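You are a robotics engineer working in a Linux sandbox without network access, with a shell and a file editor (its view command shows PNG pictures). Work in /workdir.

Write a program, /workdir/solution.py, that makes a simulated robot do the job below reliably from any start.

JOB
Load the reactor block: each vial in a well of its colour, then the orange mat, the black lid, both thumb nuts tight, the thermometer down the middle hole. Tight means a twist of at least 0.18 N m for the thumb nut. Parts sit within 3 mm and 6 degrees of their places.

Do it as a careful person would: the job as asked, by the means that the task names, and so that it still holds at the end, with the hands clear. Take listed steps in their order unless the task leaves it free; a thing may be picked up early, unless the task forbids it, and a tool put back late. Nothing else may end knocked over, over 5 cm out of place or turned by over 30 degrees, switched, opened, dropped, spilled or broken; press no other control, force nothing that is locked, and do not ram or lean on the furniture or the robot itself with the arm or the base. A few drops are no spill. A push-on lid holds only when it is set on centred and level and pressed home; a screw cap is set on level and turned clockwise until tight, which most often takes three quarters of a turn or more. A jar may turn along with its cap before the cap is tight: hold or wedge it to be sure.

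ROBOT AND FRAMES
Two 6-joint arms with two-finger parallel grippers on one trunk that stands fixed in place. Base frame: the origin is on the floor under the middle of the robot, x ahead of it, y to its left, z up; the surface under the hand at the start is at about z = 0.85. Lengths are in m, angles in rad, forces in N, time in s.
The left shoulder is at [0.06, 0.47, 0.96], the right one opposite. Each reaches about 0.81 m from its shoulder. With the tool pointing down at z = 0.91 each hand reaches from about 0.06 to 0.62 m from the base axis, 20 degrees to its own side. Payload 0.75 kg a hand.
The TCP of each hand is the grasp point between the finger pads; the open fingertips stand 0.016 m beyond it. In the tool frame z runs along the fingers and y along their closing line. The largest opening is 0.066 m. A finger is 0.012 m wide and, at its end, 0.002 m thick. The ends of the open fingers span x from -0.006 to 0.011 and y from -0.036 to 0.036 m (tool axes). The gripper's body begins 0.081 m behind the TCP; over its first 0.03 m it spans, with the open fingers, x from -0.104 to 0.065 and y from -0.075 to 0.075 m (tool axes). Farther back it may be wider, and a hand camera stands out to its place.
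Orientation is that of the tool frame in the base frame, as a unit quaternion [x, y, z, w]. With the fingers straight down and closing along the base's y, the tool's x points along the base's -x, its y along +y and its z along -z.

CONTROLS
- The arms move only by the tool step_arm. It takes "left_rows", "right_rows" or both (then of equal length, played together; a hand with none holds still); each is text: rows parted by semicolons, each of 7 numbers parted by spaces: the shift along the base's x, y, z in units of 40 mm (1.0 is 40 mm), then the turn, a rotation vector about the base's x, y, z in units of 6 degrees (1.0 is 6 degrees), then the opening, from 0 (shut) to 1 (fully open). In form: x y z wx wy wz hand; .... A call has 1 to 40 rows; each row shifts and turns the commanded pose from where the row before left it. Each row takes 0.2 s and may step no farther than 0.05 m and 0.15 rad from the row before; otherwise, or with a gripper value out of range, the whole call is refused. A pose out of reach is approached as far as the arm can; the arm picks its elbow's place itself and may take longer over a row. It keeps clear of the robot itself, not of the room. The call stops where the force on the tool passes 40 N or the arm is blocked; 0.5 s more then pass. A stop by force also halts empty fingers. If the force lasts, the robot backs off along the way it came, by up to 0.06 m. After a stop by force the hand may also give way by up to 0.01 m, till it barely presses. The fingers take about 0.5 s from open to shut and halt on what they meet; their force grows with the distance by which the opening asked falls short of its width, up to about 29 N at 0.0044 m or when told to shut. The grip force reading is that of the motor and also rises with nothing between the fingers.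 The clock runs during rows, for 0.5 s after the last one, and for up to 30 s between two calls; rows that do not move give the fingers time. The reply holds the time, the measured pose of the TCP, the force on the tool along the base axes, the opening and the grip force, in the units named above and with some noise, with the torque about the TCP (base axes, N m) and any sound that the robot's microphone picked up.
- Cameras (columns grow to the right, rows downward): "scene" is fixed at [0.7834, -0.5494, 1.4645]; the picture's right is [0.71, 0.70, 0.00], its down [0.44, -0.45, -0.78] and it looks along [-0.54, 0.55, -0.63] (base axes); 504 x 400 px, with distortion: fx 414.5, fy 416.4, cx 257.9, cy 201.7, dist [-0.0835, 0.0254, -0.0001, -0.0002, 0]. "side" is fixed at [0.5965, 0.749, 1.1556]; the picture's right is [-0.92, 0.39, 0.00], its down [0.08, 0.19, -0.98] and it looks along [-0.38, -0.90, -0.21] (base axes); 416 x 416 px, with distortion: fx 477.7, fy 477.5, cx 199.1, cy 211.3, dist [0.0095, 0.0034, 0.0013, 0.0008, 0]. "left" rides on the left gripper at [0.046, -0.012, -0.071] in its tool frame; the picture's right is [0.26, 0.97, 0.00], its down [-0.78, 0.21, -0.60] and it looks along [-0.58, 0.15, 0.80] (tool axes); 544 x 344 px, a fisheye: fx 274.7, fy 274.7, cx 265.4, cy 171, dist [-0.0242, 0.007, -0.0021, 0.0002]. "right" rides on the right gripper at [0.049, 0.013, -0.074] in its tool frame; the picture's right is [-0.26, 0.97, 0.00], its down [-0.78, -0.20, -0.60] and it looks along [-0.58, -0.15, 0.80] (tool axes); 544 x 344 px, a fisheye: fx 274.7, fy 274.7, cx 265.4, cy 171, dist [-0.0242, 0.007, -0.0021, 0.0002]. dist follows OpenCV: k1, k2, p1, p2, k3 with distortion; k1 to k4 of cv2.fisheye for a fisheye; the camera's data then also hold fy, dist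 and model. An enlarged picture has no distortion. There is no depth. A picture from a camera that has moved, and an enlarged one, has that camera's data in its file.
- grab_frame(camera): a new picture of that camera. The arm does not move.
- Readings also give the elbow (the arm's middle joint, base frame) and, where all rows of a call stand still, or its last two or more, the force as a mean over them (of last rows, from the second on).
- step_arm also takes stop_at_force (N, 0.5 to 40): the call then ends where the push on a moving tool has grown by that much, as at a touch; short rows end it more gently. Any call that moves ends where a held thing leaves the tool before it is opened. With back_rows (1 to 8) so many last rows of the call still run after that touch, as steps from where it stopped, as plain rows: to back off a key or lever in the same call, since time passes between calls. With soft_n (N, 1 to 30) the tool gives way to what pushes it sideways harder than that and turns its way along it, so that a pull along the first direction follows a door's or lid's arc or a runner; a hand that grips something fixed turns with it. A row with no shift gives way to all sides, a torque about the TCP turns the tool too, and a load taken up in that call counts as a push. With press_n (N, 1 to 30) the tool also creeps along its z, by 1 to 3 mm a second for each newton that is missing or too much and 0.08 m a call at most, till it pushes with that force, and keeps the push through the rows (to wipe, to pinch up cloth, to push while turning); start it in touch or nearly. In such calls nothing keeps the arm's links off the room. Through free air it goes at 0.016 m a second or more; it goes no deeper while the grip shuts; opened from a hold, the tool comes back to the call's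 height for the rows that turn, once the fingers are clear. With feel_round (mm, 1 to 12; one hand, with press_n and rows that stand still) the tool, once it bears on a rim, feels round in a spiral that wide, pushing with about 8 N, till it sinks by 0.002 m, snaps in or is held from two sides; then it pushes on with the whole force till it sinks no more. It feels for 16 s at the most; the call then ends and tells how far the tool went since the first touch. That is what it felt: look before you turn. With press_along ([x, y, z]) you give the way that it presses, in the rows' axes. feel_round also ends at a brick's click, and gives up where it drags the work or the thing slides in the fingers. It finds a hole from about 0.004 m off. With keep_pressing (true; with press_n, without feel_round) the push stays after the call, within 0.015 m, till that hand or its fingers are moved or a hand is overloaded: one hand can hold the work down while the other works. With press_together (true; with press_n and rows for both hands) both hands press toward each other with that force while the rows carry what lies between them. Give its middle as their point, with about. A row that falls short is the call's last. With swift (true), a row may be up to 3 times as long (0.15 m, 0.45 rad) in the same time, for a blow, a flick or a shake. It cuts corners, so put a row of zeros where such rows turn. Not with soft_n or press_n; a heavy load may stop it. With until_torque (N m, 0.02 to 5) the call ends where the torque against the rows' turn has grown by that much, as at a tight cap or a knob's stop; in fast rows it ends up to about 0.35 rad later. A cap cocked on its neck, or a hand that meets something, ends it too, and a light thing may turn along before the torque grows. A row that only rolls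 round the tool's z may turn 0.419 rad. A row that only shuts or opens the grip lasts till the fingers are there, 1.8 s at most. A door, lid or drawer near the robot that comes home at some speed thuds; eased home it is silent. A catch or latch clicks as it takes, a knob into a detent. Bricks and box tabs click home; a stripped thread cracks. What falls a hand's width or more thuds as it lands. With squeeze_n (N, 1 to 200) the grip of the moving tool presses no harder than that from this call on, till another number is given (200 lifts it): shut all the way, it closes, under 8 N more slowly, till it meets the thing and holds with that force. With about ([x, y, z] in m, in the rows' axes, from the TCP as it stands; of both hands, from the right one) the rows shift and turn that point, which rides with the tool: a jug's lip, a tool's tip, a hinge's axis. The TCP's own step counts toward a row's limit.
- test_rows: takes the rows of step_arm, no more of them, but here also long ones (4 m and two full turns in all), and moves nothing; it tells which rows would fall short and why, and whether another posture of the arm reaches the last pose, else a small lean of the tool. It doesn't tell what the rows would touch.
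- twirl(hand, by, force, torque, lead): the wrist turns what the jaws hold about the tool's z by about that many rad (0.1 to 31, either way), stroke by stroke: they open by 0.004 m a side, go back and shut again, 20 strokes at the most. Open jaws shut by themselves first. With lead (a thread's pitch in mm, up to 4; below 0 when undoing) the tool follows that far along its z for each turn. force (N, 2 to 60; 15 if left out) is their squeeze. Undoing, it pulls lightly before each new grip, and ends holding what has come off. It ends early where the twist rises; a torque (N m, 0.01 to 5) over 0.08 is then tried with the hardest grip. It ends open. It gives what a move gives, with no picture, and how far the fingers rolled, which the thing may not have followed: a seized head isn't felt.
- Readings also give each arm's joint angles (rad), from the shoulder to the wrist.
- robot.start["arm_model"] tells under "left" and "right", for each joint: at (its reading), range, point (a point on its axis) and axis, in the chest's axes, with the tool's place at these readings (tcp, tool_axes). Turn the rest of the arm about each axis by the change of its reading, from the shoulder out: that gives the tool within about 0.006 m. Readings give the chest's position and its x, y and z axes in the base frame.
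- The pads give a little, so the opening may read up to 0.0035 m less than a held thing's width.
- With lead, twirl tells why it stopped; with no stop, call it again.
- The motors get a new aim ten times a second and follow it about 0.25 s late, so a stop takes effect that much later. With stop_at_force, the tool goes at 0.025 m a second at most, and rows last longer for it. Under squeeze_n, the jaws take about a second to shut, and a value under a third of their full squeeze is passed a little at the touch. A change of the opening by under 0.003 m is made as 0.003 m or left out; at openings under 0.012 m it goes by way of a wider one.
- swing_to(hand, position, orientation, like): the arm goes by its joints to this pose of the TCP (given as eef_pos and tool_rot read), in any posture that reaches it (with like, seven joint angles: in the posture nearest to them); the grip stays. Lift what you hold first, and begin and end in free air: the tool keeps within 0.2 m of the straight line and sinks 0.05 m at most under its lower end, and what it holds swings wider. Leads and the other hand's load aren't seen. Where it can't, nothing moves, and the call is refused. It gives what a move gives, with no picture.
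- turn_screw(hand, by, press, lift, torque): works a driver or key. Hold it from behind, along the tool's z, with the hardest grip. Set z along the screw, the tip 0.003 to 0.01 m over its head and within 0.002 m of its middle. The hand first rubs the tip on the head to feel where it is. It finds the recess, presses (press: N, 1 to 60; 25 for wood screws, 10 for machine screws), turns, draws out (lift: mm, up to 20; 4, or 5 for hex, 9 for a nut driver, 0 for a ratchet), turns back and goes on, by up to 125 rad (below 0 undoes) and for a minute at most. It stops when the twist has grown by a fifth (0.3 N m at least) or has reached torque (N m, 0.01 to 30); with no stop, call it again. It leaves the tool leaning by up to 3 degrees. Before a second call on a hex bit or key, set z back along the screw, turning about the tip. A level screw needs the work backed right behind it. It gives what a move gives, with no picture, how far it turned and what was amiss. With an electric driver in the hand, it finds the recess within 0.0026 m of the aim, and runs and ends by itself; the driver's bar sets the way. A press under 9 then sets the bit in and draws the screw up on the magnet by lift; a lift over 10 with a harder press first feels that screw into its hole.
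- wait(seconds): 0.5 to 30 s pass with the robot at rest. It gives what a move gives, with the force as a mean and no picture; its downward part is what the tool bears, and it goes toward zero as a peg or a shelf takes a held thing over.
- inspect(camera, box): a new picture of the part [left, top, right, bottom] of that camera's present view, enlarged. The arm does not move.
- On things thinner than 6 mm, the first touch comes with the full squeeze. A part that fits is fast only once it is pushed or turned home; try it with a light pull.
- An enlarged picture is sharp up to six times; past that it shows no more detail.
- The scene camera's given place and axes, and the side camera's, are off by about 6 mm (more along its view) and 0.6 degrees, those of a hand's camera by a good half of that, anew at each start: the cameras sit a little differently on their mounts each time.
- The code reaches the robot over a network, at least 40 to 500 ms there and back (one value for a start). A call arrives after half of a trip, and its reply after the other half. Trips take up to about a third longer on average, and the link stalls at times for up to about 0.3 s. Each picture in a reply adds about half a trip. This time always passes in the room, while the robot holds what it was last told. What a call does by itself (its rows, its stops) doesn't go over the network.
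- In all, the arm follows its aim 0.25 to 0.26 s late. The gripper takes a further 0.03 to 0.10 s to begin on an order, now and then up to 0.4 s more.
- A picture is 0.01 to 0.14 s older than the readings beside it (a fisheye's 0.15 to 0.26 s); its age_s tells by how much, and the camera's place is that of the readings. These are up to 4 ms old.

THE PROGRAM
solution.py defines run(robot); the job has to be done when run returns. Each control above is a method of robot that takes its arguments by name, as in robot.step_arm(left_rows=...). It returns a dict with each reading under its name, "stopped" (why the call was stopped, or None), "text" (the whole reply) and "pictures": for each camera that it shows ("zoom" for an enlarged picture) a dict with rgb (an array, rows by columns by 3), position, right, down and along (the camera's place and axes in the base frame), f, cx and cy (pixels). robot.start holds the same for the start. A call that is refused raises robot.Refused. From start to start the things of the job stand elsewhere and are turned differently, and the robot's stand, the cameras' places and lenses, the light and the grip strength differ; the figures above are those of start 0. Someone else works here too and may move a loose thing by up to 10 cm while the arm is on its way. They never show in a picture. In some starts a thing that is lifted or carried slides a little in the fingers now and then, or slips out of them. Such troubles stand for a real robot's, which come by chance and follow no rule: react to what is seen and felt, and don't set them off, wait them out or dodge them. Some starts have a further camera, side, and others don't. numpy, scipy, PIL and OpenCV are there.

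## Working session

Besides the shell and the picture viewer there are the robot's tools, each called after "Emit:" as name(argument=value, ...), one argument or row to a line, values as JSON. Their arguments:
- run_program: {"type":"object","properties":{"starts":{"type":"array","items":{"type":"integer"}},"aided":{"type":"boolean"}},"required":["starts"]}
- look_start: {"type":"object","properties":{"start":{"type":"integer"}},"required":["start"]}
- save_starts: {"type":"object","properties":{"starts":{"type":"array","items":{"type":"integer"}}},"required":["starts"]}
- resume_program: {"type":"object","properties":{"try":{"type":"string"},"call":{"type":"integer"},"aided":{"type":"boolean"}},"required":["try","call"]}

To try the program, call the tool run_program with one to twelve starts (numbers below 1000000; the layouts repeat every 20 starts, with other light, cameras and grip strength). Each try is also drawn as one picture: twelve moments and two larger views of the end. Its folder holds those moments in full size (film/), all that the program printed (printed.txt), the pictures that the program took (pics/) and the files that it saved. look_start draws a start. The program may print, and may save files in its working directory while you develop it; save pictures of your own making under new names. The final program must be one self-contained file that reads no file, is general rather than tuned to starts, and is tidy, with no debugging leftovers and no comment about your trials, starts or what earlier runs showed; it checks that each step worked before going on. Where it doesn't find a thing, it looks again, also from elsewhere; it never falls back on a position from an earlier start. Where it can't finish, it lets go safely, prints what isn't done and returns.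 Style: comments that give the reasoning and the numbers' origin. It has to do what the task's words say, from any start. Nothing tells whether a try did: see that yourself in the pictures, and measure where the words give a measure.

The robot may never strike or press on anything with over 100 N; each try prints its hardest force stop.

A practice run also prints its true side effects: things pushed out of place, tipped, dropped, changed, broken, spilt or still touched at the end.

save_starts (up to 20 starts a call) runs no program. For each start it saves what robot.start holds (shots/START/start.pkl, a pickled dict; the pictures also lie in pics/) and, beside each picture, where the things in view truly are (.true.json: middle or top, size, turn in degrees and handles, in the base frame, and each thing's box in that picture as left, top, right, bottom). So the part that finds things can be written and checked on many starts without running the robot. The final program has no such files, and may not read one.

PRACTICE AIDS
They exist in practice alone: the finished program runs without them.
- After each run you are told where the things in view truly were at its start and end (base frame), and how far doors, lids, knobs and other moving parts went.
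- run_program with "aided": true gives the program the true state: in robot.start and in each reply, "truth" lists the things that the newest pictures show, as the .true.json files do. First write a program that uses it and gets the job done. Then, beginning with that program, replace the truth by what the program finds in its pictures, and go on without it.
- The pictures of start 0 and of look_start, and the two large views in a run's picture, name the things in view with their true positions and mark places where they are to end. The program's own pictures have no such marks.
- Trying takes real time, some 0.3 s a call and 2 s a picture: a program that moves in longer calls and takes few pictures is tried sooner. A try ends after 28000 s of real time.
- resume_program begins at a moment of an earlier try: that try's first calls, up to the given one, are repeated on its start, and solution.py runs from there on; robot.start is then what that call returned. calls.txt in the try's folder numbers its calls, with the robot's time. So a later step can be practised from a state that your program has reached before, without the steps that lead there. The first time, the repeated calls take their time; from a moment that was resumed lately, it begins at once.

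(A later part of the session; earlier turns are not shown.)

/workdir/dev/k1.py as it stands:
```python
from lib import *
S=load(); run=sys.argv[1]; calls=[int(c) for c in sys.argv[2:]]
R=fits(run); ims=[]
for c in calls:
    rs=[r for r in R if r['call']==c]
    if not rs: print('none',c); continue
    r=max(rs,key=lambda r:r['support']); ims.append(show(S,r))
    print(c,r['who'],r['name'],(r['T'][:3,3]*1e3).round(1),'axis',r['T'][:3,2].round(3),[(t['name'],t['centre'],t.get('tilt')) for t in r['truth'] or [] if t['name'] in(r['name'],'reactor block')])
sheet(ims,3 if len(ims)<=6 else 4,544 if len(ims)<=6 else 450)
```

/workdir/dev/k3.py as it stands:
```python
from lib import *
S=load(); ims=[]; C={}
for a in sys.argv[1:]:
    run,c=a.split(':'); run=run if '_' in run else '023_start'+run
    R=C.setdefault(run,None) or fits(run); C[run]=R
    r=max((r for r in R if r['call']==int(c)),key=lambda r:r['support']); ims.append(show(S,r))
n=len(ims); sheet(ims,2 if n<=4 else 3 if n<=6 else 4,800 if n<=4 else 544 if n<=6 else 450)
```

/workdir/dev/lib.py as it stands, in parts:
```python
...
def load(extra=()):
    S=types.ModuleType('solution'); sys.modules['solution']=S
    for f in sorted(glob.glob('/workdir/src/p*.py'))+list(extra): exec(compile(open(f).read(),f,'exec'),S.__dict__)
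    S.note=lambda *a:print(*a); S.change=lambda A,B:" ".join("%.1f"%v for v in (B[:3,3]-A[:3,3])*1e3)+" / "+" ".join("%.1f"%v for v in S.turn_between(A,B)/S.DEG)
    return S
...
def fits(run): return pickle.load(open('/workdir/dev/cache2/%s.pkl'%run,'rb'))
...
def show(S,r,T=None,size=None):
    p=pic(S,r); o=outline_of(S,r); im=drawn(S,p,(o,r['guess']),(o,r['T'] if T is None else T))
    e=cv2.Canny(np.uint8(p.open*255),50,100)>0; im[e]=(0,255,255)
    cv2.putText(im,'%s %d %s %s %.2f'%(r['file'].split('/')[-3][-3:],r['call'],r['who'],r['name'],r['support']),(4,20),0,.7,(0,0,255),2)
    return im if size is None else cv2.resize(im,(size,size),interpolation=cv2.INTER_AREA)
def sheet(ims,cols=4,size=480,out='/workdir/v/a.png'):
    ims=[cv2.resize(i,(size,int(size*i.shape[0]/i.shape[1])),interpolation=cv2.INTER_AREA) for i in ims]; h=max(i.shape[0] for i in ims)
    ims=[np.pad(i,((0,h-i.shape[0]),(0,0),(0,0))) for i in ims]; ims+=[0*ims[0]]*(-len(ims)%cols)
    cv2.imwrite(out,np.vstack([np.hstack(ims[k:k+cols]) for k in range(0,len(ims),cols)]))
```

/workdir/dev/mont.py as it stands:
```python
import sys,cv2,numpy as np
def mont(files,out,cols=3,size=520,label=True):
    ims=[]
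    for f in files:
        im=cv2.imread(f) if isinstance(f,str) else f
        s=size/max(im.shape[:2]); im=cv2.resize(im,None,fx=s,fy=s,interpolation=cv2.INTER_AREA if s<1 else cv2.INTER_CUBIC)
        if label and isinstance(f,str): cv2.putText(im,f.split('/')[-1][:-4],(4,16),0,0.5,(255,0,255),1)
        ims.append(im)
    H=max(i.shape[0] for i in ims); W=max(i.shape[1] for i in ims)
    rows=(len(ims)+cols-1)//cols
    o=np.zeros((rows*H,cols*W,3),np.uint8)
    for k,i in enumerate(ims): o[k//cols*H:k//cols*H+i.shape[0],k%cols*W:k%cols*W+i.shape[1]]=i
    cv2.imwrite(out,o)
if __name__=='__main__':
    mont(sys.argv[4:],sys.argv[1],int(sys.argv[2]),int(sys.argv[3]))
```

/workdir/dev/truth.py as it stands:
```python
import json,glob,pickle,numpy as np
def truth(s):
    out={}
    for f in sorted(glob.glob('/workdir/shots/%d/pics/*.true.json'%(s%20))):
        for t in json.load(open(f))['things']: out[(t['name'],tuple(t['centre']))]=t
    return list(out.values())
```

View /workdir/v/a.png

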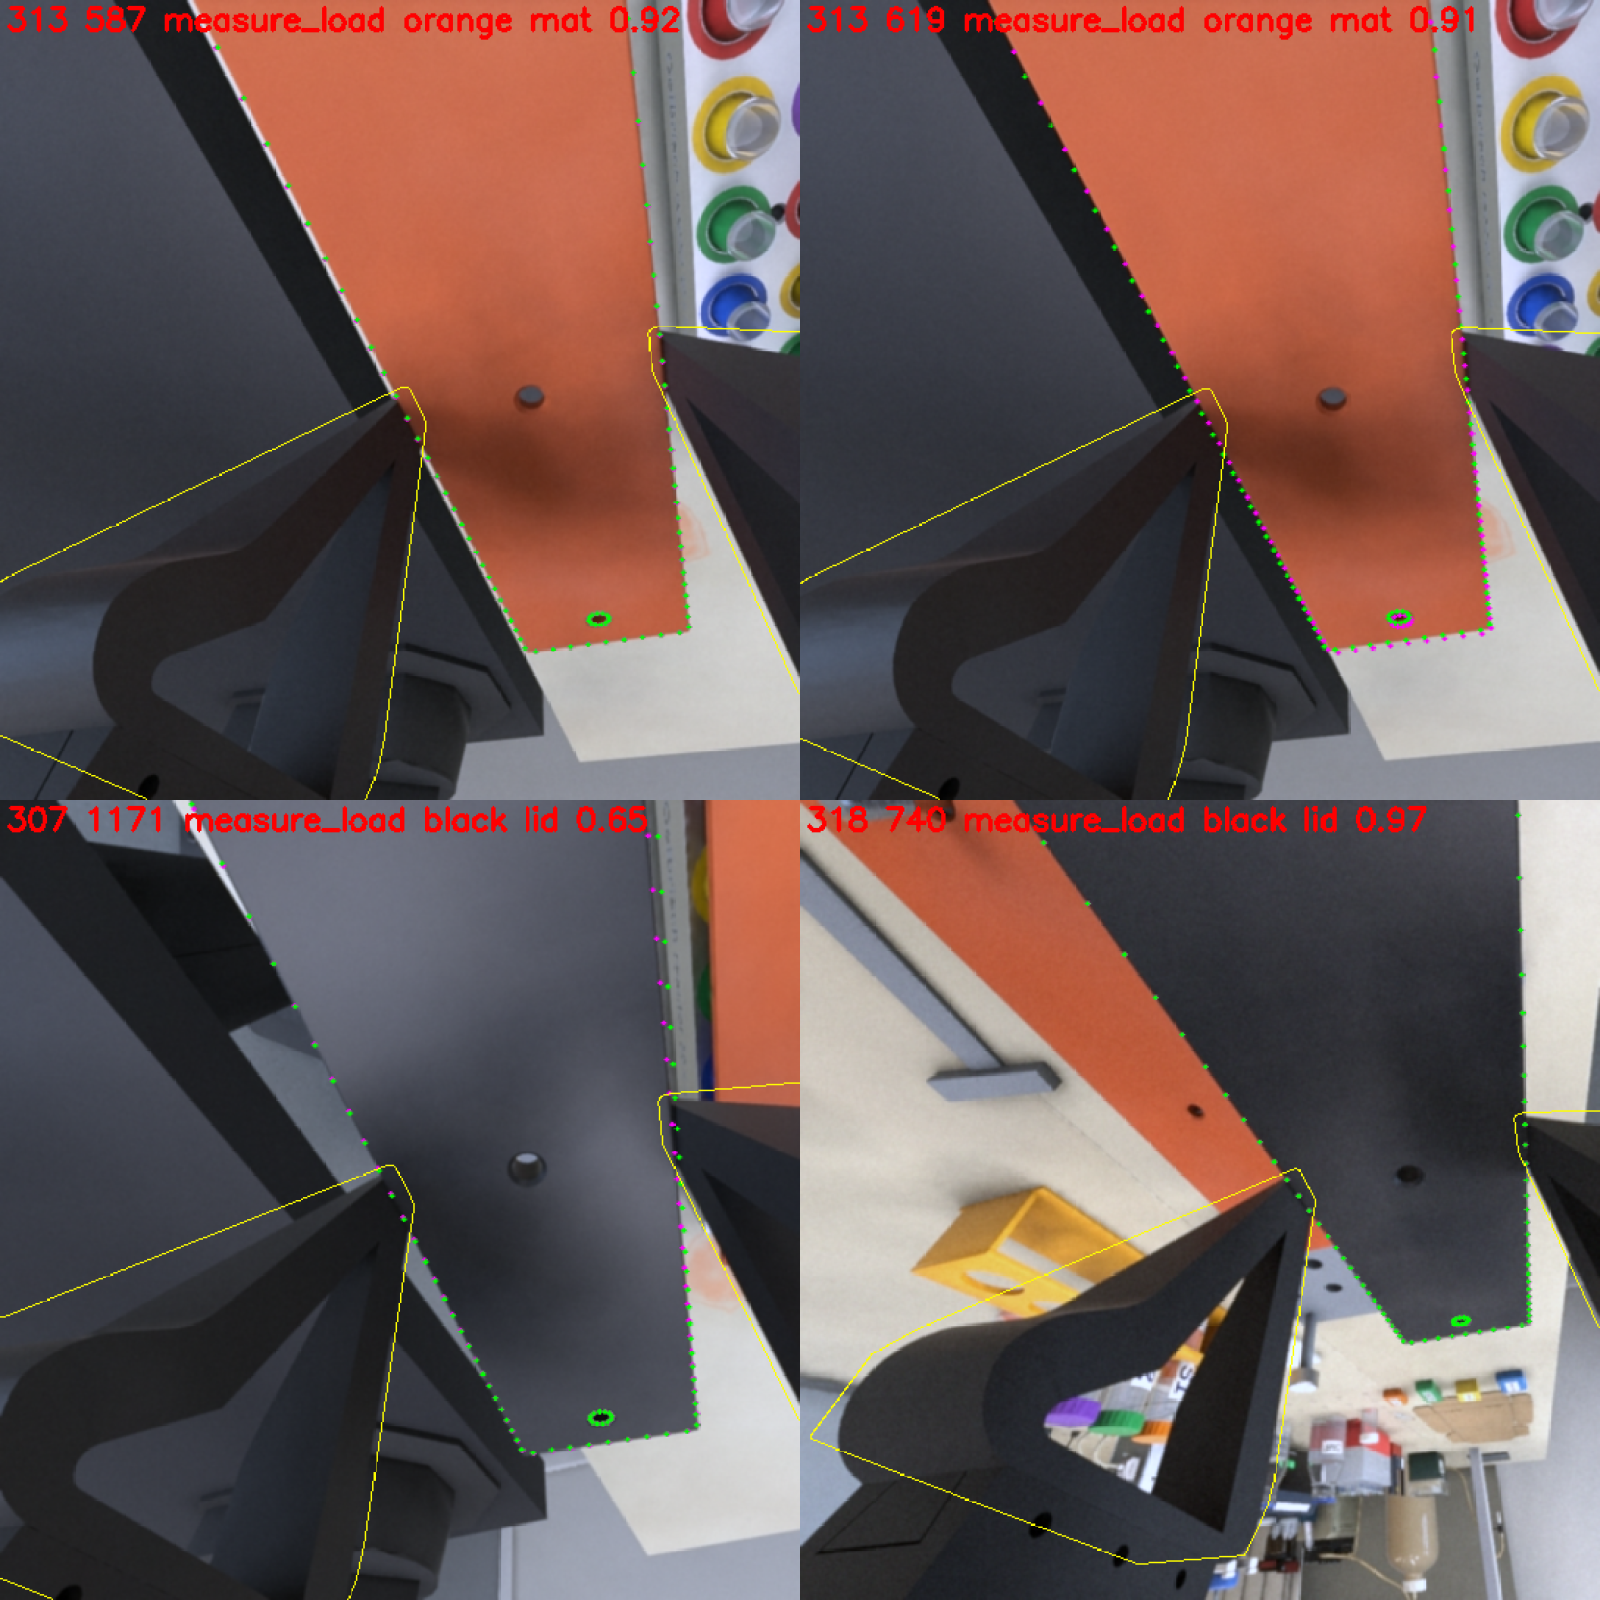

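```bash
cd /workdir; for s in 301 302 304 305 307 309 312 313 316 317 318 319; do echo == $s; awk '/CHECKPOINT tight/{exit} {if($3=="TROUBLE"){print "   ",q; print "   ",p; print}; if($3!="aim"){q=p;p=$0}}' runs/023_start$s/notes.txt | cut -c1-140 | sed 's/\[(0.*//'; done
```

```text
== 301
    892 1529 load thumb nut 0.76 0.2 -0.1 -1.5 / -0.4 -2.7 -0.1 pad [0.1 0.6 7.4]
    894 1530 mark 0.26 -1.5 -4.2 -0.0 / -0.0 -0.0 -0.0
894 1530 TROUBLE the block isn't where it was
    1137 1964 stroke left 22 0.0
    1142 1977 gauge 0.4 0.4 -1.5 -0.7 / 0.2 0.2 0.0 919.0 
1142 1977 TROUBLE the thumb nut isn't on its stud
== 302
    125 231 check yellow vial 1.0 0.2 0.4 0.5 / 0.2 -0.1 0.0
    129 238   nudge 3.0 3.0
130 239 TROUBLE the fingers met something beside the yellow vial
== 304
== 305
== 307
    119 226 route purple vial right to goal cost 11.0 2.7 4.3 lean [31, 30]
    124 237 check purple vial 0.0 -4.1 6.8 -0.3 / -0.3 -0.4 -0.0
124 237 TROUBLE the purple vial isn't where it was
    216 400 route purple vial right to goal cost 11.0 2.7 4.3 lean [30, 30]
    223 419 check purple vial 0.2 -3.6 4.4 -1.0 / -1.0 -0.4 -0.0
223 419 TROUBLE the purple vial isn't where it was
    315 582 route purple vial right to goal cost 10.9 2.6 4.3 lean [31, 30]
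    320 598 check purple vial 0.19 -4.0 4.0 -0.6 / -0.9 -0.6 -0.0
320 598 TROUBLE the purple vial isn't where it was
    425 795 load purple vial 0.88 0.7 -1.0 0.3 / 1.0 1.0 0.6 pad [ 0.8  0.3 37. ]
    431 810 load purple vial 0.41 -3.7 2.8 -3.0 / -1.6 -8.2 -1.1 pad [-0.8  0.6 36.6] 0.41 0.0 0.26 0.0
431 810 TROUBLE the purple vial has shifted in the fingers
    1053 1973 check black lid 1.0 -0.2 -1.0 0.6 / -0.3 0.1 0.1
    1056 1979 grip black lid 0.058 33.9 -1.0 0.1 0.7 / 0.0 0.1 -0.3
1057 1982 TROUBLE the right arm stopped: stopped in row 7 (right hand): the held thing left the tool; the commanded pose is now the measured
== 309
== 312
    810 1421   nudge 6.1 5.9
    811 1422 rim 5 5.9 1.0 2.8 6.1 / 0.0 -0.4 0.4
812 1424 TROUBLE the thumb nut doesn't go in
== 313
== 316
    655 1080 route thumb nut right to goal cost 10.3 2.1 4.3 lean [30, 30]
    663 1100 check thumb nut 0.22 -3.6 -2.1 -4.5 / -0.5 0.4 -0.0
663 1100 TROUBLE the thumb nut isn't where it was
    764 1253 check thumb nut 0.76 -0.5 -0.2 0.0 / 0.1 -0.2 0.0
    768 1261   nudge 1.9 3.3
769 1262 TROUBLE the fingers met something beside the thumb nut
== 317
    428 700   nudge 5.3 5.3
    429 700   slide 0 5.3 -0.7 -1.0 5.2 / -0.5 -0.2 -0.0
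430 703 TROUBLE the green vial doesn't go in
    644 1025   nudge 12.8 12.8
    645 1026 rim 5 12.8 3.1 -2.8 12.9 / -0.7 -0.6 -0.1
646 1028 TROUBLE the red vial doesn't go in
    861 1361   nudge 7.4 6.6
    862 1361   slide 10 6.6 2.0 -2.0 6.7 / 0.1 -0.7 -0.7
863 1363 TROUBLE the blue vial doesn't go in
    1342 2133   nudge 6.8 6.8
    1343 2134 rim 5 6.8 0.8 -2.6 7.1 / -0.7 0.6 0.5
1344 2136 TROUBLE the purple vial doesn't go in
    1737 2792 rim 2 10.3 1.4 1.7 11.2 / 0.6 -0.4 0.2
    1740 2795 load red vial 0.44 0.1 3.6 -0.1 / -6.2 -1.7 -2.5 pad [ 9.7 -0.2 33.7] 0.42 0.43 0.18 0.35
1740 2795 TROUBLE the red vial has shifted in the fingers
    1885 3034 load orange mat 0.79 0.0 0.0 0.1 / -0.1 0.0 -0.0 pad [-14.4   0.3  -1. ]
    1888 3036 block 0.0 0.0 0.0 0.0 / 0.0 0.0 0.0
1888 3036 TROUBLE the block isn't where it was
    2005 3222 load orange mat 0.83 0.1 0.1 0.2 / -0.1 0.1 -0.1 pad [-16.   -0.   -1.4]
    2007 3223 block 0.0 0.0 0.0 0.0 / 0.0 0.0 0.0
2007 3223 TROUBLE the block isn't where it was
    2255 3583 load thumb nut 0.79 0.0 -0.0 -0.0 / 0.2 0.1 -0.0 pad [-0.6  0.1  8.6]
    2257 3584 mark 0.47 -0.4 1.1 0.0 / 0.0 -0.0 0.0
2257 3584 TROUBLE the block isn't where it was
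== 318
    1096 2100 gauge 0.77 -0.1 -1.6 0.6 / 0.5 0.1 -0.0 920.6 
    1099 2106   nudge 2.1 5.0
1100 2107 TROUBLE the fingers met something beside the thumb nut
    1186 2245 stroke right 12 10.000000000000012
    1194 2264 gauge 0.14 2.9 1.5 1.0 / -0.1 0.5 -0.0 921.8 
1194 2264 TROUBLE the thumb nut isn't on its stud
    1284 2405 stroke right 11 10.000000000000012
    1290 2422 gauge 0.14 2.8 1.5 -1.3 / -0.3 0.3 0.0 920.0 
1290 2422 TROUBLE the thumb nut isn't on its stud
    1375 2557 stroke right 11 10.000000000000012
    1384 2577 gauge 0.17 3.3 0.2 -0.2 / 0.2 0.3 -0.0 921.8 
1384 2577 TROUBLE the thumb nut isn't on its stud
== 319
    776 1391 route thumb nut right to goal cost 4.0 0.0 0.0 lean [1, 0]
    784 1414 check thumb nut 0.0 -6.4 -1.7 2.3 / 0.0 0.0 0.0
784 1414 TROUBLE the thumb nut isn't where it was
```

```bash
cd /workdir; grep -n "confirm thermo" runs/023_start302/notes.txt; tail -12 runs/023_start302/notes.txt | cut -c1-140; for s in 304 305 307 309 312 316; do echo == $s;  awk '/CHECKPOINT tight/{f=1} f' runs/023_start$s/notes.txt | grep "route\|check \|load \|TROUBLE\|grip" | cut -c1-130 | head -6; done
```

```text
527:1351 2364 confirm thermometer 0.56 0.3 0.1 9.0 / -0.3 0.4 0.0
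1337 2344 rim 0 -3.5 -0.8 0.6 -3.5 / 0.9 0.1 -0.1
1339 2347   nudge 7.7 -2.5
1339 2347   slide 36 -2.5 -0.3 -0.2 -2.4 / 0.2 0.2 -0.3
1340 2349   slide 27 -1.7 -0.7 0.6 -1.6 / 0.3 0.0 0.2
1341 2351   slide 18 -3.2 -0.3 0.2 -3.2 / 0.0 0.2 -0.3
1343 2354   nudge 6.6 5.4
1344 2355   nudge 5.4 -1.1
1344 2355   slide 9 -1.1 -0.1 -0.6 -1.1 / -0.0 0.0 0.3
1346 2358   nudge 2.5 2.5
1347 2359   slide 0 2.5 -0.0 -0.4 9.0 / -0.1 0.1 -0.3
1351 2364 confirm thermometer 0.56 0.3 0.1 9.0 / -0.3 0.4 0.0
1351 2364 TROUBLE the thermometer doesn't sit in its place
== 304
1021 2003 route thermometer right to goal cost 20.5 5.8 10.6 lean [51, 50]
1026 2016 check thermometer 0.98 -0.7 0.6 3.0 / 1.3 0.3 0.0
1030 2024 grip thermometer 0.0255 27.9 0.1 0.7 -1.7 / 0.3 -0.0 0.1
1034 2029 load thermometer 0.87 -0.7 -0.8 1.2 / 0.5 0.2 0.5 pad [ 0.   0.5 60.6]
1040 2046 load thermometer 0.8 -0.5 0.6 0.3 / -0.3 -0.1 -0.3 pad [-0.1  0.4 61.2]
1042 2047 TROUBLE the block isn't where it was
== 305
1124 1905 route thermometer right to goal cost 19.6 6.2 9.4 lean [51, 50]
1129 1917 check thermometer 0.91 -0.8 0.9 3.1 / 1.2 -0.1 0.0
1135 1927 grip thermometer 0.0255 33.0 -0.3 2.0 -4.4 / 0.2 0.2 0.5
1138 1930 load thermometer 0.91 -0.4 -1.7 1.6 / 0.3 0.4 0.3 pad [ 0.2  0.9 57.9]
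1138 1930 TROUBLE the thermometer can't be set there with this grip
1177 1988 TROUBLE the thermometer can't be set there with this grip
== 307
1565 2959 route thermometer left to goal cost 20.0 4.0 12.0 lean [50, 49]
1570 2976 check thermometer 0.78 -2.1 -1.6 2.7 / -1.6 0.7 -0.0
1575 2986 grip thermometer 0.0255 34.0 -0.4 0.7 -4.7 / 0.1 -0.4 -0.2
1579 2991 load thermometer 1.0 0.1 1.3 1.3 / -0.5 0.6 -0.6 pad [-0.1  1.4 57.2]
1579 2991 TROUBLE the thermometer can't be set there with this grip
1624 3065 TROUBLE the thermometer can't be set there with this grip
== 309
1085 2173 route thermometer right to goal cost 19.8 6.5 9.2 lean [51, 50]
1090 2186 check thermometer 0.9 -0.3 1.4 2.2 / 1.5 0.3 0.0
1094 2195 grip thermometer 0.0252 33.3 -0.5 0.5 -1.7 / -0.3 0.5 0.2
1098 2199 load thermometer 0.91 -0.4 -1.5 1.5 / 0.7 0.8 0.8 pad [-0.2  0.2 60.4]
1105 2219 load thermometer 0.93 -0.8 -0.4 0.5 / 0.1 -0.3 0.1 pad [-0.1  0.  61.4]
1108 2222 TROUBLE the block isn't where it was
== 312
1222 2200 route thermometer right to goal cost 21.7 6.2 11.5 lean [51, 50]
1230 2209 check thermometer 0.88 -0.2 0.8 3.0 / 1.4 -0.1 0.0
1235 2219 grip thermometer 0.0254 32.1 0.4 0.8 2.2 / -0.0 -1.1 -0.2
1238 2222 load thermometer 0.81 -1.0 -0.4 2.5 / 0.1 0.7 0.2 pad [ 0.3  0.4 65.7]
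1243 2231 load thermometer 0.85 -0.4 0.2 -0.5 / -0.1 -0.4 -0.1 pad [ 0.3  0.6 65.7]
1245 2232 TROUBLE the block isn't where it was
== 316
1211 2059 route thermometer right to goal cost 18.5 5.8 8.7 lean [51, 50]
1217 2073 check thermometer 0.93 -0.3 0.8 3.3 / 1.5 -0.2 0.0
1222 2081 grip thermometer 0.0255 33.2 -0.0 0.7 -2.3 / 0.6 1.1 -0.2
1226 2085 load thermometer 0.87 -0.4 -1.3 2.3 / 0.7 1.0 0.8 pad [-0.2  0.2 60.5]
1232 2102 load thermometer 0.83 -1.5 0.7 -1.4 / -0.4 -1.8 -0.4 pad [-0.3  0.5 60.7]
1235 2103 TROUBLE the block isn't where it was
```

```bash
cd /workdir; python3 dev/k1.py 023_start302 1351; awk '/CHECKPOINT p10/{exit} {print}' runs/023_start317/notes.txt | awk '$3=="route"{printf "\n%s %s %s %s %s lean%s%s:",$1,$4,$6,$8,$(NF-4),$(NF-1),$NF} $3=="aim"{q=$NF} $3=="load"{for(i=1;i<=NF;i++) if($i=="pad") l=$(i+1)" "$(i+2)" "$(i+3)" "$(i+4); s=$6} $3=="rim"{printf " <L%s %s q%s> R%s",s,l,q,$5} $3=="slide"{printf " s%s",$5} $3=="TROUBLE"{printf " TROUBLE"} $3=="confirm"{printf " OK"}' | sed 's/\[ */[/g' | cut -c1-520
```

```text
1351 confirm thermometer [ 359.3 -134.5  870.8] axis [0.02 0.01 1.  ] [('reactor block', [0.367, -0.138, 0.891], 0), ('thermometer', [0.367, -0.138, 0.896], 0)]

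294 red left goal 0.1 lean[9,10]: <L1.0 [-0.5 0.5 37.7]  q0.91> R-2.0 s-0.3 s-0.6 OK
324 green left goal 0.6 lean[19,20]: <L0.77 [2.2 -6.4 33.3] q1.01> R10.4 <L0.93 [6.9 -9.1 33.1] q1.04> R10.6 <L0.93 [7.9 -11.6 32.6] q1.2> R11.0 <L0.65 [7.1 -8.1 31.4] q0.87> R12.2 <L0.55 [8.7 -14.7 25.5] q0.56> R1.5 s-4.0 s1.7 s3.2 <L0.69 [9.3 -20. 23.1] q0.75> R-2.0 s-1.7 s5.3 TROUBLE
540 red left goal 0.9 lean[22,20]: <L0.71 [-3.4 3. 35.4]  q0.84> R9.5 <L0.5 [-6.3 6.7 32.8] 0.0 q0.59> R12.3 <L1.0 [-10.5 11. 32.3]  q0.76> R12.8 <L0.75 [-10.3 11.5 32.4] 0.75 q1.06> R12.5 <L0.96 [-10.2 10.2 32.1] 0.54 q0.74> R12.6 <L0.96 [-11.2 11.5 32.3] 0.96 q1.03> R12.8 TROUBLE
766 blue left goal 0.1 lean[8,10]: <L0.97 [0.3 -1.4 34. q0.88> R-2.5 s1.5 s6.5 <L1.0 [0.4 -1.5 34.3] q0.93> R-0.2 s1.9 s7.5 <L0.97 [0.4 -1. 34. q1.04> R1.3 s1.5 s6.7 <L1.0 [0.4 -0.8 34. q1.14> R0.3 s8.2 <L1.0 [0.4 -0.6 34. q1.15> R-1.5 s9.2 <L1.0 [0.4 -0.5 34. q1.15> R-0.3 s6.6 TROUBLE
1077 yellow left goal 0.6 lean[19,20]: <L0.97 [0.3 -0.2 36.9] q1.11> R0.6 s-3.6 s0.1 OK
1113 blue left goal 0.2 lean[9,10]: <L0.95 [0.4 0.6 37.3] q0.89> R-0.5 s1.4 s-0.5 OK
1143 purple left [0.5 lean[17,20]:
1170 purple right goal 0.2 lean[10,10]: <L0.94 [0.6 -0.8 35.6] q1.1> R0.0 s0.8 s0.8 OK
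1207 blue left goal 1.2 lean[27,30]: <L0.97 [0.5 0.6 36.1] q1.1> R-1.2 s0.7 s-0.3 OK
1241 purple left goal 0.5 lean[18,20]: <L0.64 [0.7 0.2 38.4] q0.9> R0.3 s-2.4 s3.3 <L0.76 [2.1 7.3 38.1] q0.92> R9.7 <L1.0 [2.2 13.2 37.9] q1.01> R9.6 <L1.0 [-0.4 15.2 37.7] 1.0 q1.23> R9.7 <L0.75 [-0.5 15.5 38. ] q1.21> R9.2 <L0.61 [-0.3 15.5 40.5] 0.61 q1.25> R6.8 TROUBLE
1451 purple left goal 0.6 lean[19,20]: <L1.0 [0.4 -0.2 36.1] q0.87> R-2.1 s0.1 s0.8 OK
1486 green left goal 0.8 lean[22,20]: <L1.0 [0. -0.4 37.6] q0.98> R-2.9 s-1.9 s0.8 OK
1526 yellow left [0.381 0.1 lean[8,10]:
1552 yellow right goal 0.7 lean[20,21]: <L1.0 [0.8 -0.1 38.4] q1.09> R-0.1 s-2.5 s1.4 OK
1591 green left [3.5 lean[40,50]:
1617 green right goal 0.2 lean[9,11]: <L1.0 [0.3 -0. 36.5] q1.08> R-3.6 s-1.3 s1.2 OK
1657 red left [3.9 lean[42,50]:
1683 red right goal 0.7 lean[21,20]: <L1.0 [-0.4 -0.4 34.3]  q0.78> R-1.2 s-1.3 s3.6 <L0.61 [3.7 0.3 33.6] q0.82> R10.0 <L0.96 [8.9 -1. 33.4] q0.93> R10.3 TROUBLE
1839 red right goal 0.5 lean[18,20]: <L0.96 [-0.7 1.3 36. ] q0.73> R-2.3 s-2.5 s1.1 OK
```

```bash
cd /workdir; awk '$1>=766 && $1<=863' runs/023_start317/notes.txt | grep -v "  aim" | cut -c1-120 | head -48; python3 dev/k1.py 023_start317 $(awk '$1>=766 && $1<=863 && ($3=="load"||$3=="block"){print $1}' runs/023_start317/notes.txt | head -6) | cut -c1-400
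```

```text
766 1230 close thumb nut 0.79 -1 [0.48  0.094 0.857]
766 1230 route blue vial left to goal cost 8.4 0.1 4.3 lean [8, 10]
770 1237 check blue vial 1.0 -0.0 1.3 -0.1 / 2.1 -0.1 -0.0
774 1245   nudge 1.8 -3.6
775 1247 grip blue vial 0.0144 19.5 0.0 -1.1 -3.7 / -0.4 0.4 -0.1
778 1249 load blue vial 1.0 0.8 0.1 0.6 / 0.4 1.5 -0.1 pad [ 0.3 -1.5 33.9]
783 1258 load blue vial 0.97 0.1 0.2 0.0 / -0.3 0.1 0.1 pad [ 0.3 -1.4 34. ]
785 1259 block 0.99 0.7 0.4 -0.0 / 0.3 -0.0 0.2
789 1266   nudge 4.7 -2.5
789 1266 rim 0 -2.5 -0.2 0.2 -2.5 / 1.3 0.3 -0.1
791 1270   nudge 2.0 1.5
791 1270   slide 8 1.5 0.5 -0.2 1.5 / -0.3 -0.1 -0.5
793 1273   nudge 7.0 6.5
794 1274   slide 0 6.5 1.9 -0.6 6.5 / -0.1 -0.6 -0.7
797 1277 load blue vial 1.0 0.7 0.1 0.2 / -0.0 1.2 0.0 pad [ 0.4 -1.5 34.3]
801 1279 block 0.99 -0.2 0.1 -0.2 / 0.2 -0.0 0.1
807 1290 rim 1 -0.2 0.0 0.4 -0.2 / 0.3 0.3 -0.1
809 1293   nudge 2.0 1.9
809 1293   slide 10 1.9 0.4 -0.4 1.9 / -0.1 -0.1 -0.2
811 1297   nudge 7.7 7.5
812 1298   slide 0 7.5 2.3 -0.5 8.0 / -0.3 -0.5 -0.3
815 1301 load blue vial 0.97 2.8 0.3 -0.9 / -0.6 4.1 0.2 pad [ 0.4 -1.  34. ]
817 1302 block 0.99 -0.1 0.1 0.1 / 0.1 -0.0 0.1
821 1309   nudge 3.9 1.3
821 1309 rim 2 1.3 -0.7 0.6 1.3 / 0.3 0.6 0.3
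822 1310   slide 14 1.5 -0.4 -0.5 1.5 / 0.3 -0.3 -0.2
824 1314   nudge 6.7 6.7
825 1314   slide 7 6.7 1.4 -1.7 6.6 / -0.4 -0.7 -0.4
828 1317 load blue vial 1.0 2.0 0.9 -0.7 / -1.5 3.2 0.5 pad [ 0.4 -0.8 34. ]
830 1318 block 0.99 0.1 0.1 -0.0 / 0.1 -0.0 0.0
834 1325   nudge 3.7 0.3
834 1325 rim 3 0.3 -0.6 0.9 0.3 / 0.3 0.4 0.5
836 1328   nudge 8.2 8.2
837 1329   slide 10 8.2 0.5 -1.0 8.2 / -0.1 -0.6 -1.1
840 1332 load blue vial 1.0 0.6 -0.1 -0.3 / 0.1 1.0 -0.1 pad [ 0.4 -0.6 34. ]
842 1333 block 0.99 -0.1 0.1 0.2 / 0.0 -0.0 0.0
847 1342   nudge 1.8 -1.5
847 1342 rim 4 -1.5 -0.0 0.2 -1.5 / 1.1 0.3 -0.4
849 1345   nudge 9.4 9.2
850 1346   slide 9 9.2 0.8 -1.5 9.3 / -0.3 -0.9 -0.7
853 1349 load blue vial 1.0 0.3 -0.2 -0.1 / 0.4 0.4 -0.1 pad [ 0.4 -0.5 34. ]
855 1350 block 0.99 0.0 -0.1 -0.1 / 0.0 -0.0 0.0
858 1356 rim 5 -0.3 0.2 0.4 -0.3 / 0.7 0.3 -0.2
860 1359   nudge 8.4 7.4
861 1361   nudge 7.4 6.6
862 1361   slide 10 6.6 2.0 -2.0 6.7 / 0.1 -0.7 -0.7
863 1363 TROUBLE the blue vial doesn't go in
778 measure_load blue vial [389.3 162.8 895.5] axis [-0.01  0.02  1.  ] [('reactor block', [0.44, -0.01, 0.891], 0), ('blue vial', [0.438, 0.323, 0.872], 0), ('blue vial', [0.392, 0.163, 0.917], 1)]
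783 measure_load blue vial [451.6  51.7 901.8] axis [ 0.   -0.01  1.  ] [('reactor block', [0.44, -0.01, 0.891], 0), ('blue vial', [0.438, 0.323, 0.872], 0), ('blue vial', [0.454, 0.052, 0.924], 0)]
785 sight_block block [437.1 -10.5 884.3] axis [-0.01 -0.    1.  ] [('reactor block', [0.44, -0.01, 0.891], 0)]
797 measure_load blue vial [450.6  51.  891.6] axis [ 0.02 -0.01  1.  ] [('reactor block', [0.44, -0.01, 0.891], 0), ('blue vial', [0.438, 0.323, 0.872], 0), ('blue vial', [0.453, 0.051, 0.914], 1)]
801 sight_block block [436.9 -10.4 884.2] axis [-0.01 -0.01  1.  ] [('reactor block', [0.44, -0.01, 0.891], 0)]
815 measure_load blue vial [449.1  50.3 888.2] axis [ 0.06 -0.04  1.  ] [('reactor block', [0.44, -0.01, 0.891], 0), ('blue vial', [0.438, 0.323, 0.872], 0), ('blue vial', [0.453, 0.05, 0.91], 4)]
```

```bash
cd /workdir; python3 dev/k3.py 302:1351 313:1139 313:1117 304:1040 313:1120 319:1242; python3 - <<'E'
import sys; sys.path.insert(0,'/workdir/dev')
from lib import *
S=load()
for run,c in(('302',1351),('313',1139),('317',2795),('319',1256)):
    r=[r for r in fits('023_start'+run) if r['call']==c][0]; print(run,(r['guess'][:3,3]*1e3).round(1),(r['T'][:3,3]*1e3).round(1),r['block'][2,3],[t['centre'] for t in r['truth'] if t['name']=='thermometer'],r['tool'][:3,2].round(2))
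E
```

```text
302 [ 359.  -134.6  861.8] [ 359.3 -134.5  870.8] 0.8830900764838243 [[0.367, -0.138, 0.896]] [ 0.05 -0.55 -0.83]
313 [385.3 -62.7 863.8] [385.9 -63.2 862.7] 0.8850681861178478 [[0.38, -0.062, 0.896]] [ 0.24 -0.42 -0.88]
317 [421.8 -12.6 864.9] [421.8 -12.2 862.8] 0.8861764893467033 [[0.426, -0.011, 0.896]] [ 0.42 -0.22 -0.88]
319 [ 370.2 -141.9  862.9] [ 370.3 -142.1  862.6] 0.8842280801937082 [[0.365, -0.139, 0.896]] [ 0.27 -0.6  -0.75]
```

View /workdir/v/a.png

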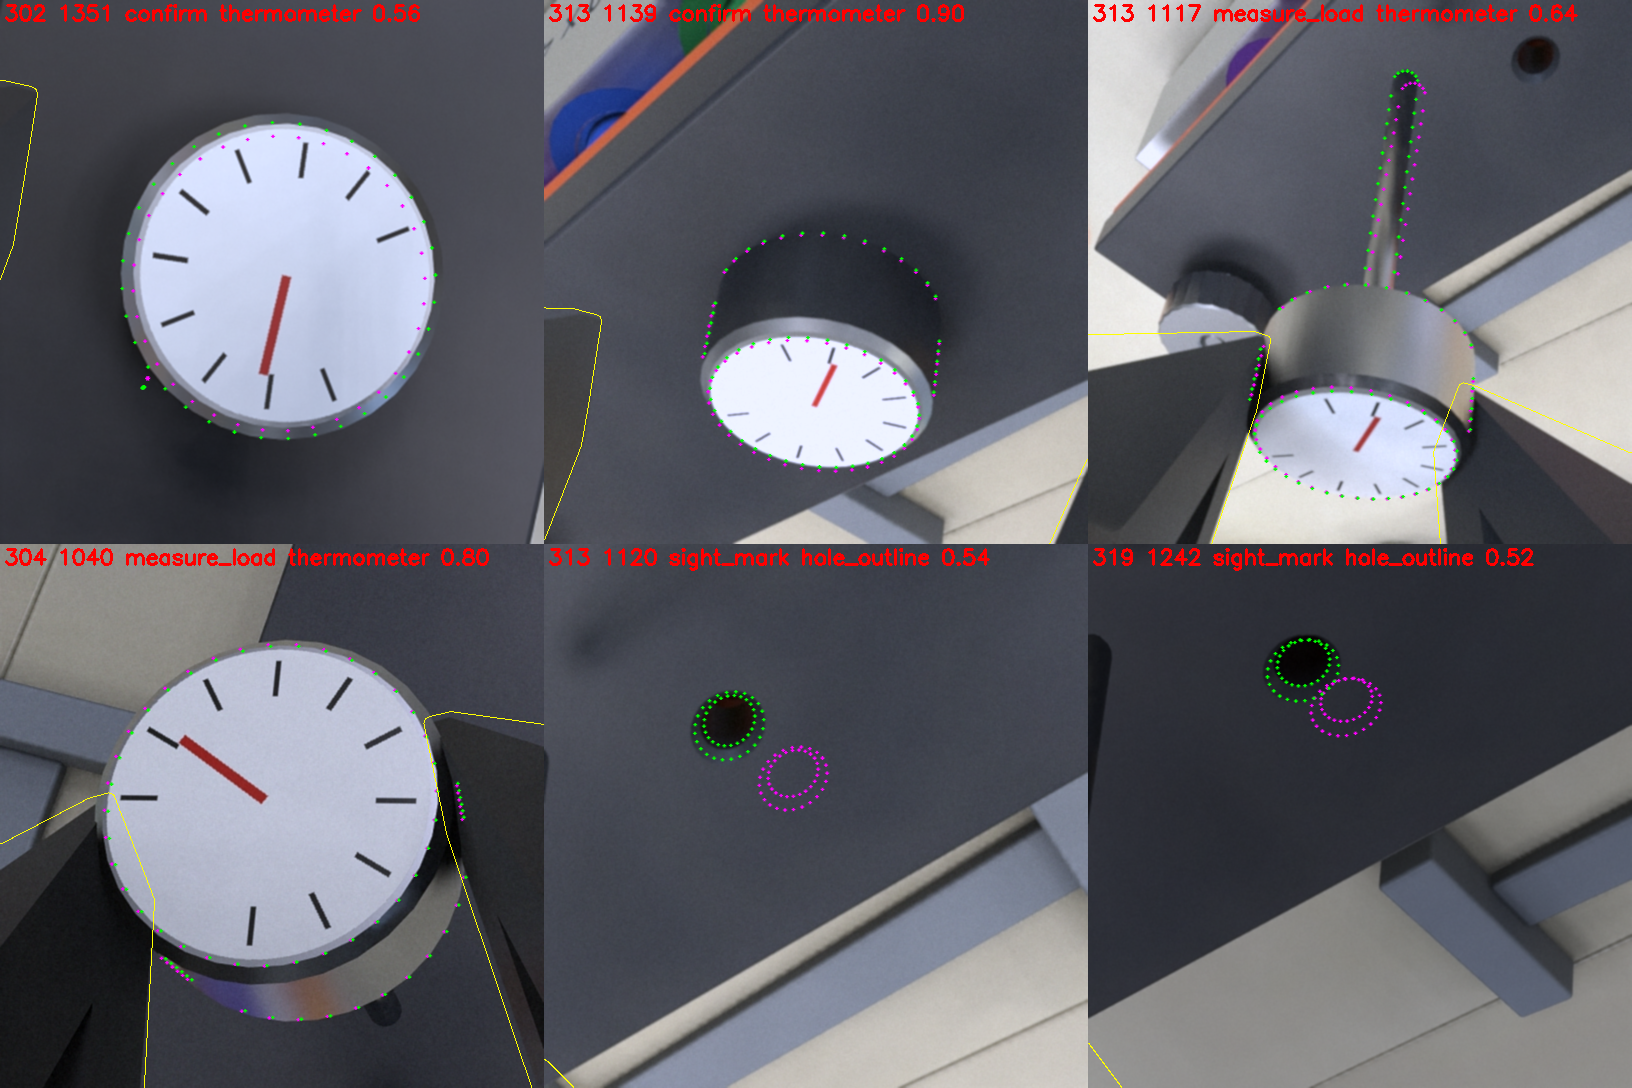

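```bash
cd /workdir; python3 dev/k3.py 301:1142 318:935 318:952 318:1194 317:2257 312:1138 305:1124 316:663 2>&1 | tail -3; cat > dev/k5.py <<'E'
from lib import *
S=load(); R=[r for f in sorted(glob.glob('dev/cache2/023*')) for r in pickle.load(open(f,'rb'))]
G=[r for r in R if r['who']=='gauge']; G.sort(key=lambda r:r['support'])
M=[r for r in R if r['name']=='stud_outline']; M.sort(key=lambda r:r['support'])
print([round(r['support'],2) for r in M[:10]])
sheet([show(S,r) for r in G[2:11]+M[:3]],4,450)
E
python3 dev/k5.py
```

```text
  File "/workdir/dev/k3.py", line 6, in <module>
    r=max((r for r in R if r['call']==int(c)),key=lambda r:r['support']); ims.append(show(S,r))
ValueError: max() iterable argument is empty
[np.float64(0.26), np.float64(0.47), np.float64(0.55), np.float64(0.74), np.float64(0.79), np.float64(0.82), np.float64(0.82), np.float64(0.87), np.float64(0.87), np.float64(0.87)]
```

View /workdir/v/a.png

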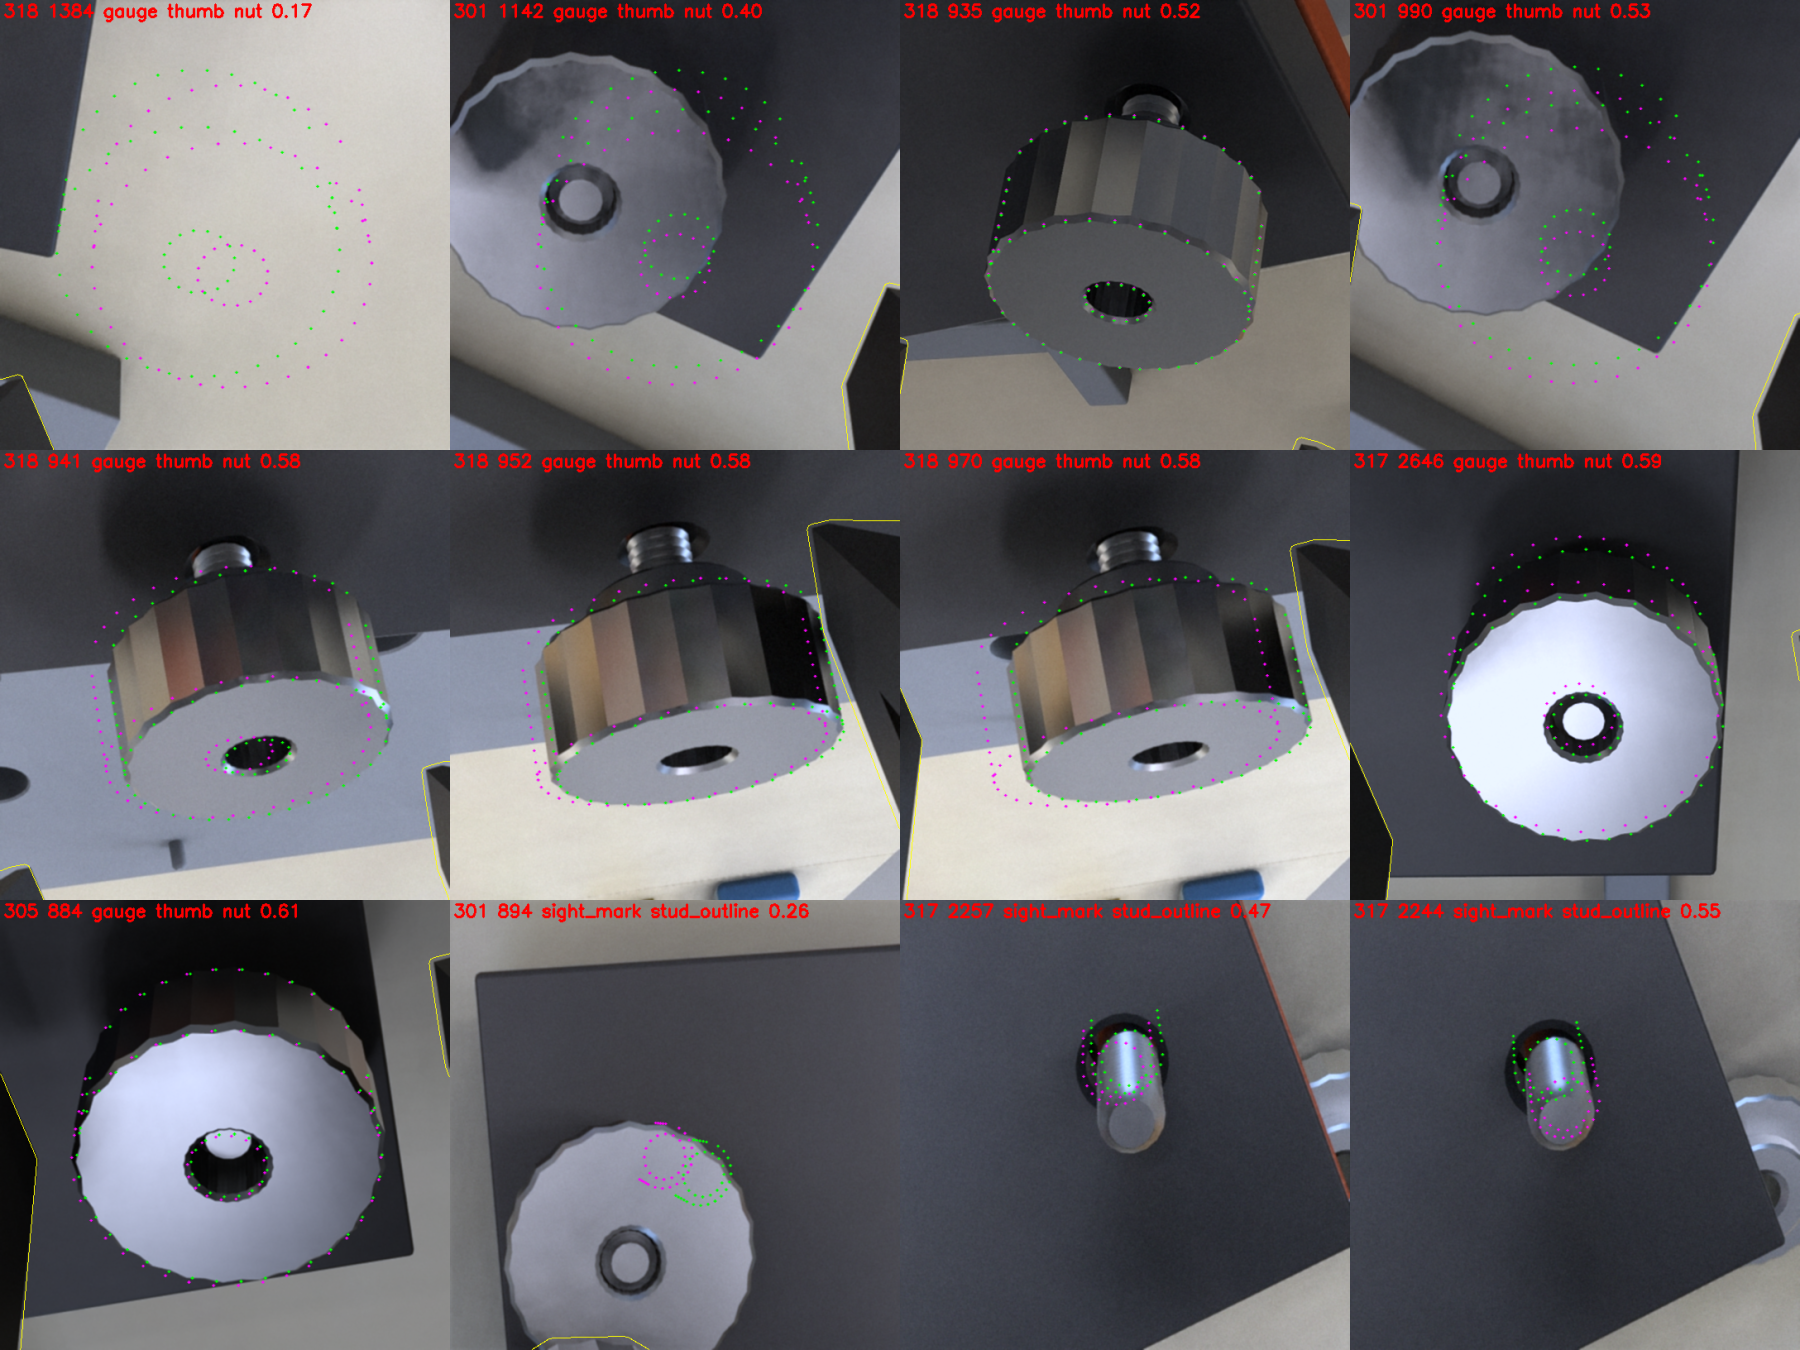

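```bash
cd /workdir; cat runs/023_*/notes.txt | awk '$3=="confirm"{k=($4=="thermometer")?$4:$5; z=($4=="thermometer")?$8:$9; n[k]++; s[k]+=z; q[k]+=z*z} END{for(k in n) print k,n[k],s[k]/n[k],sqrt(q[k]/n[k]-(s[k]/n[k])^2)}'
cat > dev/k6.py <<'E'
from lib import *
import collections
S=load()
Z=collections.defaultdict(list)
for run in sorted(os.listdir('runs')):
    if not run.startswith('023'): continue
    R=fits(run); bz=[]
    for r in R:
        for t in r['truth'] or []:
            if t['name']=='reactor lid' and 11 in r['placed']: Z['lid',len(r['placed'])].append(t['centre'][2])
            if t['name']=='seal mat' and 10 in r['placed']: Z['mat',len(r['placed'])].append(t['centre'][2])
    print(run[-3:],'block z',[round(r['block'][2,3]*1e3,1) for r in R][::25],'tilt',[round(np.degrees(np.arccos(min(1,r['block'][2,2]))),1) for r in R][::25])
for k in sorted(Z): print(k,collections.Counter(Z[k]).most_common(5))
E
python3 dev/k6.py
```

```text
thermometer 5 0.86 4.10979
lid 12 -1.18333 0.810178
mat 12 -0.591667 0.455445
vial 120 0.450833 0.545893
301 block z [np.float64(884.3), np.float64(885.0), np.float64(884.8), np.float64(885.4), np.float64(885.4), np.float64(885.2), np.float64(885.7)] tilt [np.float64(0.0), np.float64(0.1), np.float64(0.1), np.float64(0.1), np.float64(0.3), np.float64(0.6), np.float64(1.5)]
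302 block z [np.float64(884.3), np.float64(884.8), np.float64(884.9), np.float64(884.5), np.float64(883.5), np.float64(882.8)] tilt [np.float64(0.0), np.float64(0.1), np.float64(0.1), np.float64(0.1), np.float64(0.2), np.float64(0.6)]
304 block z [np.float64(884.3), np.float64(884.8), np.float64(884.8), np.float64(885.3), np.float64(884.6), np.float64(884.5)] tilt [np.float64(0.0), np.float64(0.1), np.float64(0.1), np.float64(0.2), np.float64(0.3), np.float64(0.3)]
305 block z [np.float64(884.3), np.float64(885.1), np.float64(884.9), np.float64(884.9), np.float64(884.9), np.float64(884.8)] tilt [np.float64(0.0), np.float64(0.0), np.float64(0.2), np.float64(0.1), np.float64(0.1), np.float64(0.1)]
307 block z [np.float64(884.3), np.float64(884.7), np.float64(884.8), np.float64(884.9), np.float64(884.9), np.float64(884.9)] tilt [np.float64(0.0), np.float64(0.0), np.float64(0.0), np.float64(0.1), np.float64(0.8), np.float64(0.8)]
309 block z [np.float64(884.3), np.float64(884.6), np.float64(884.3), np.float64(884.8), np.float64(885.1), np.float64(885.0)] tilt [np.float64(0.0), np.float64(0.1), np.float64(0.3), np.float64(0.1), np.float64(0.2), np.float64(0.2)]
312 block z [np.float64(884.3), np.float64(884.9), np.float64(885.3), np.float64(884.7), np.float64(883.9), np.float64(883.7)] tilt [np.float64(0.0), np.float64(0.2), np.float64(0.1), np.float64(0.0), np.float64(0.1), np.float64(0.2)]
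313 block z [np.float64(884.3), np.float64(884.8), np.float64(884.4), np.float64(884.5), np.float64(885.1), np.float64(885.1), np.float64(884.9)] tilt [np.float64(0.0), np.float64(0.4), np.float64(0.3), np.float64(0.3), np.float64(0.3), np.float64(0.3), np.float64(0.3)]
316 block z [np.float64(884.3), np.float64(885.5), np.float64(884.9), np.float64(885.5), np.float64(885.0), np.float64(884.9)] tilt [np.float64(0.0), np.float64(0.0), np.float64(0.1), np.float64(0.2), np.float64(0.4), np.float64(0.4)]
317 block z [np.float64(884.4), np.float64(884.3), np.float64(884.4), np.float64(884.2), np.float64(884.6), np.float64(884.2), np.float64(884.9), np.float64(884.9), np.float64(885.5), np.float64(885.7), np.float64(885.6)] tilt [np.float64(0.1), np.float64(0.3), np.float64(0.3), np.float64(0.7), np.float64(0.5), np.float64(0.6), np.float64(0.6), np.float64(0.5), np.float64(0.4), np.float64(0.4), np.float64(0.4)]
318 block z [np.float64(884.3), np.float64(884.6), np.float64(884.6), np.float64(884.7), np.float64(884.7), np.float64(884.5)] tilt [np.float64(0.0), np.float64(0.2), np.float64(0.4), np.float64(0.3), np.float64(0.6), np.float64(0.6)]
319 block z [np.float64(884.2), np.float64(884.7), np.float64(884.6), np.float64(884.9), np.float64(884.0), np.float64(884.0)] tilt [np.float64(0.1), np.float64(0.2), np.float64(0.1), np.float64(0.1), np.float64(0.4), np.float64(0.4)]
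('lid', 12) [(0.913, 159)]
('lid', 13) [(0.913, 225)]
('lid', 14) [(0.913, 281)]
('mat', 11) [(0.905, 93)]
('mat', 12) [(0.905, 159)]
('mat', 13) [(0.905, 206), (0.906, 19)]
('mat', 14) [(0.905, 264), (0.906, 17)]
```

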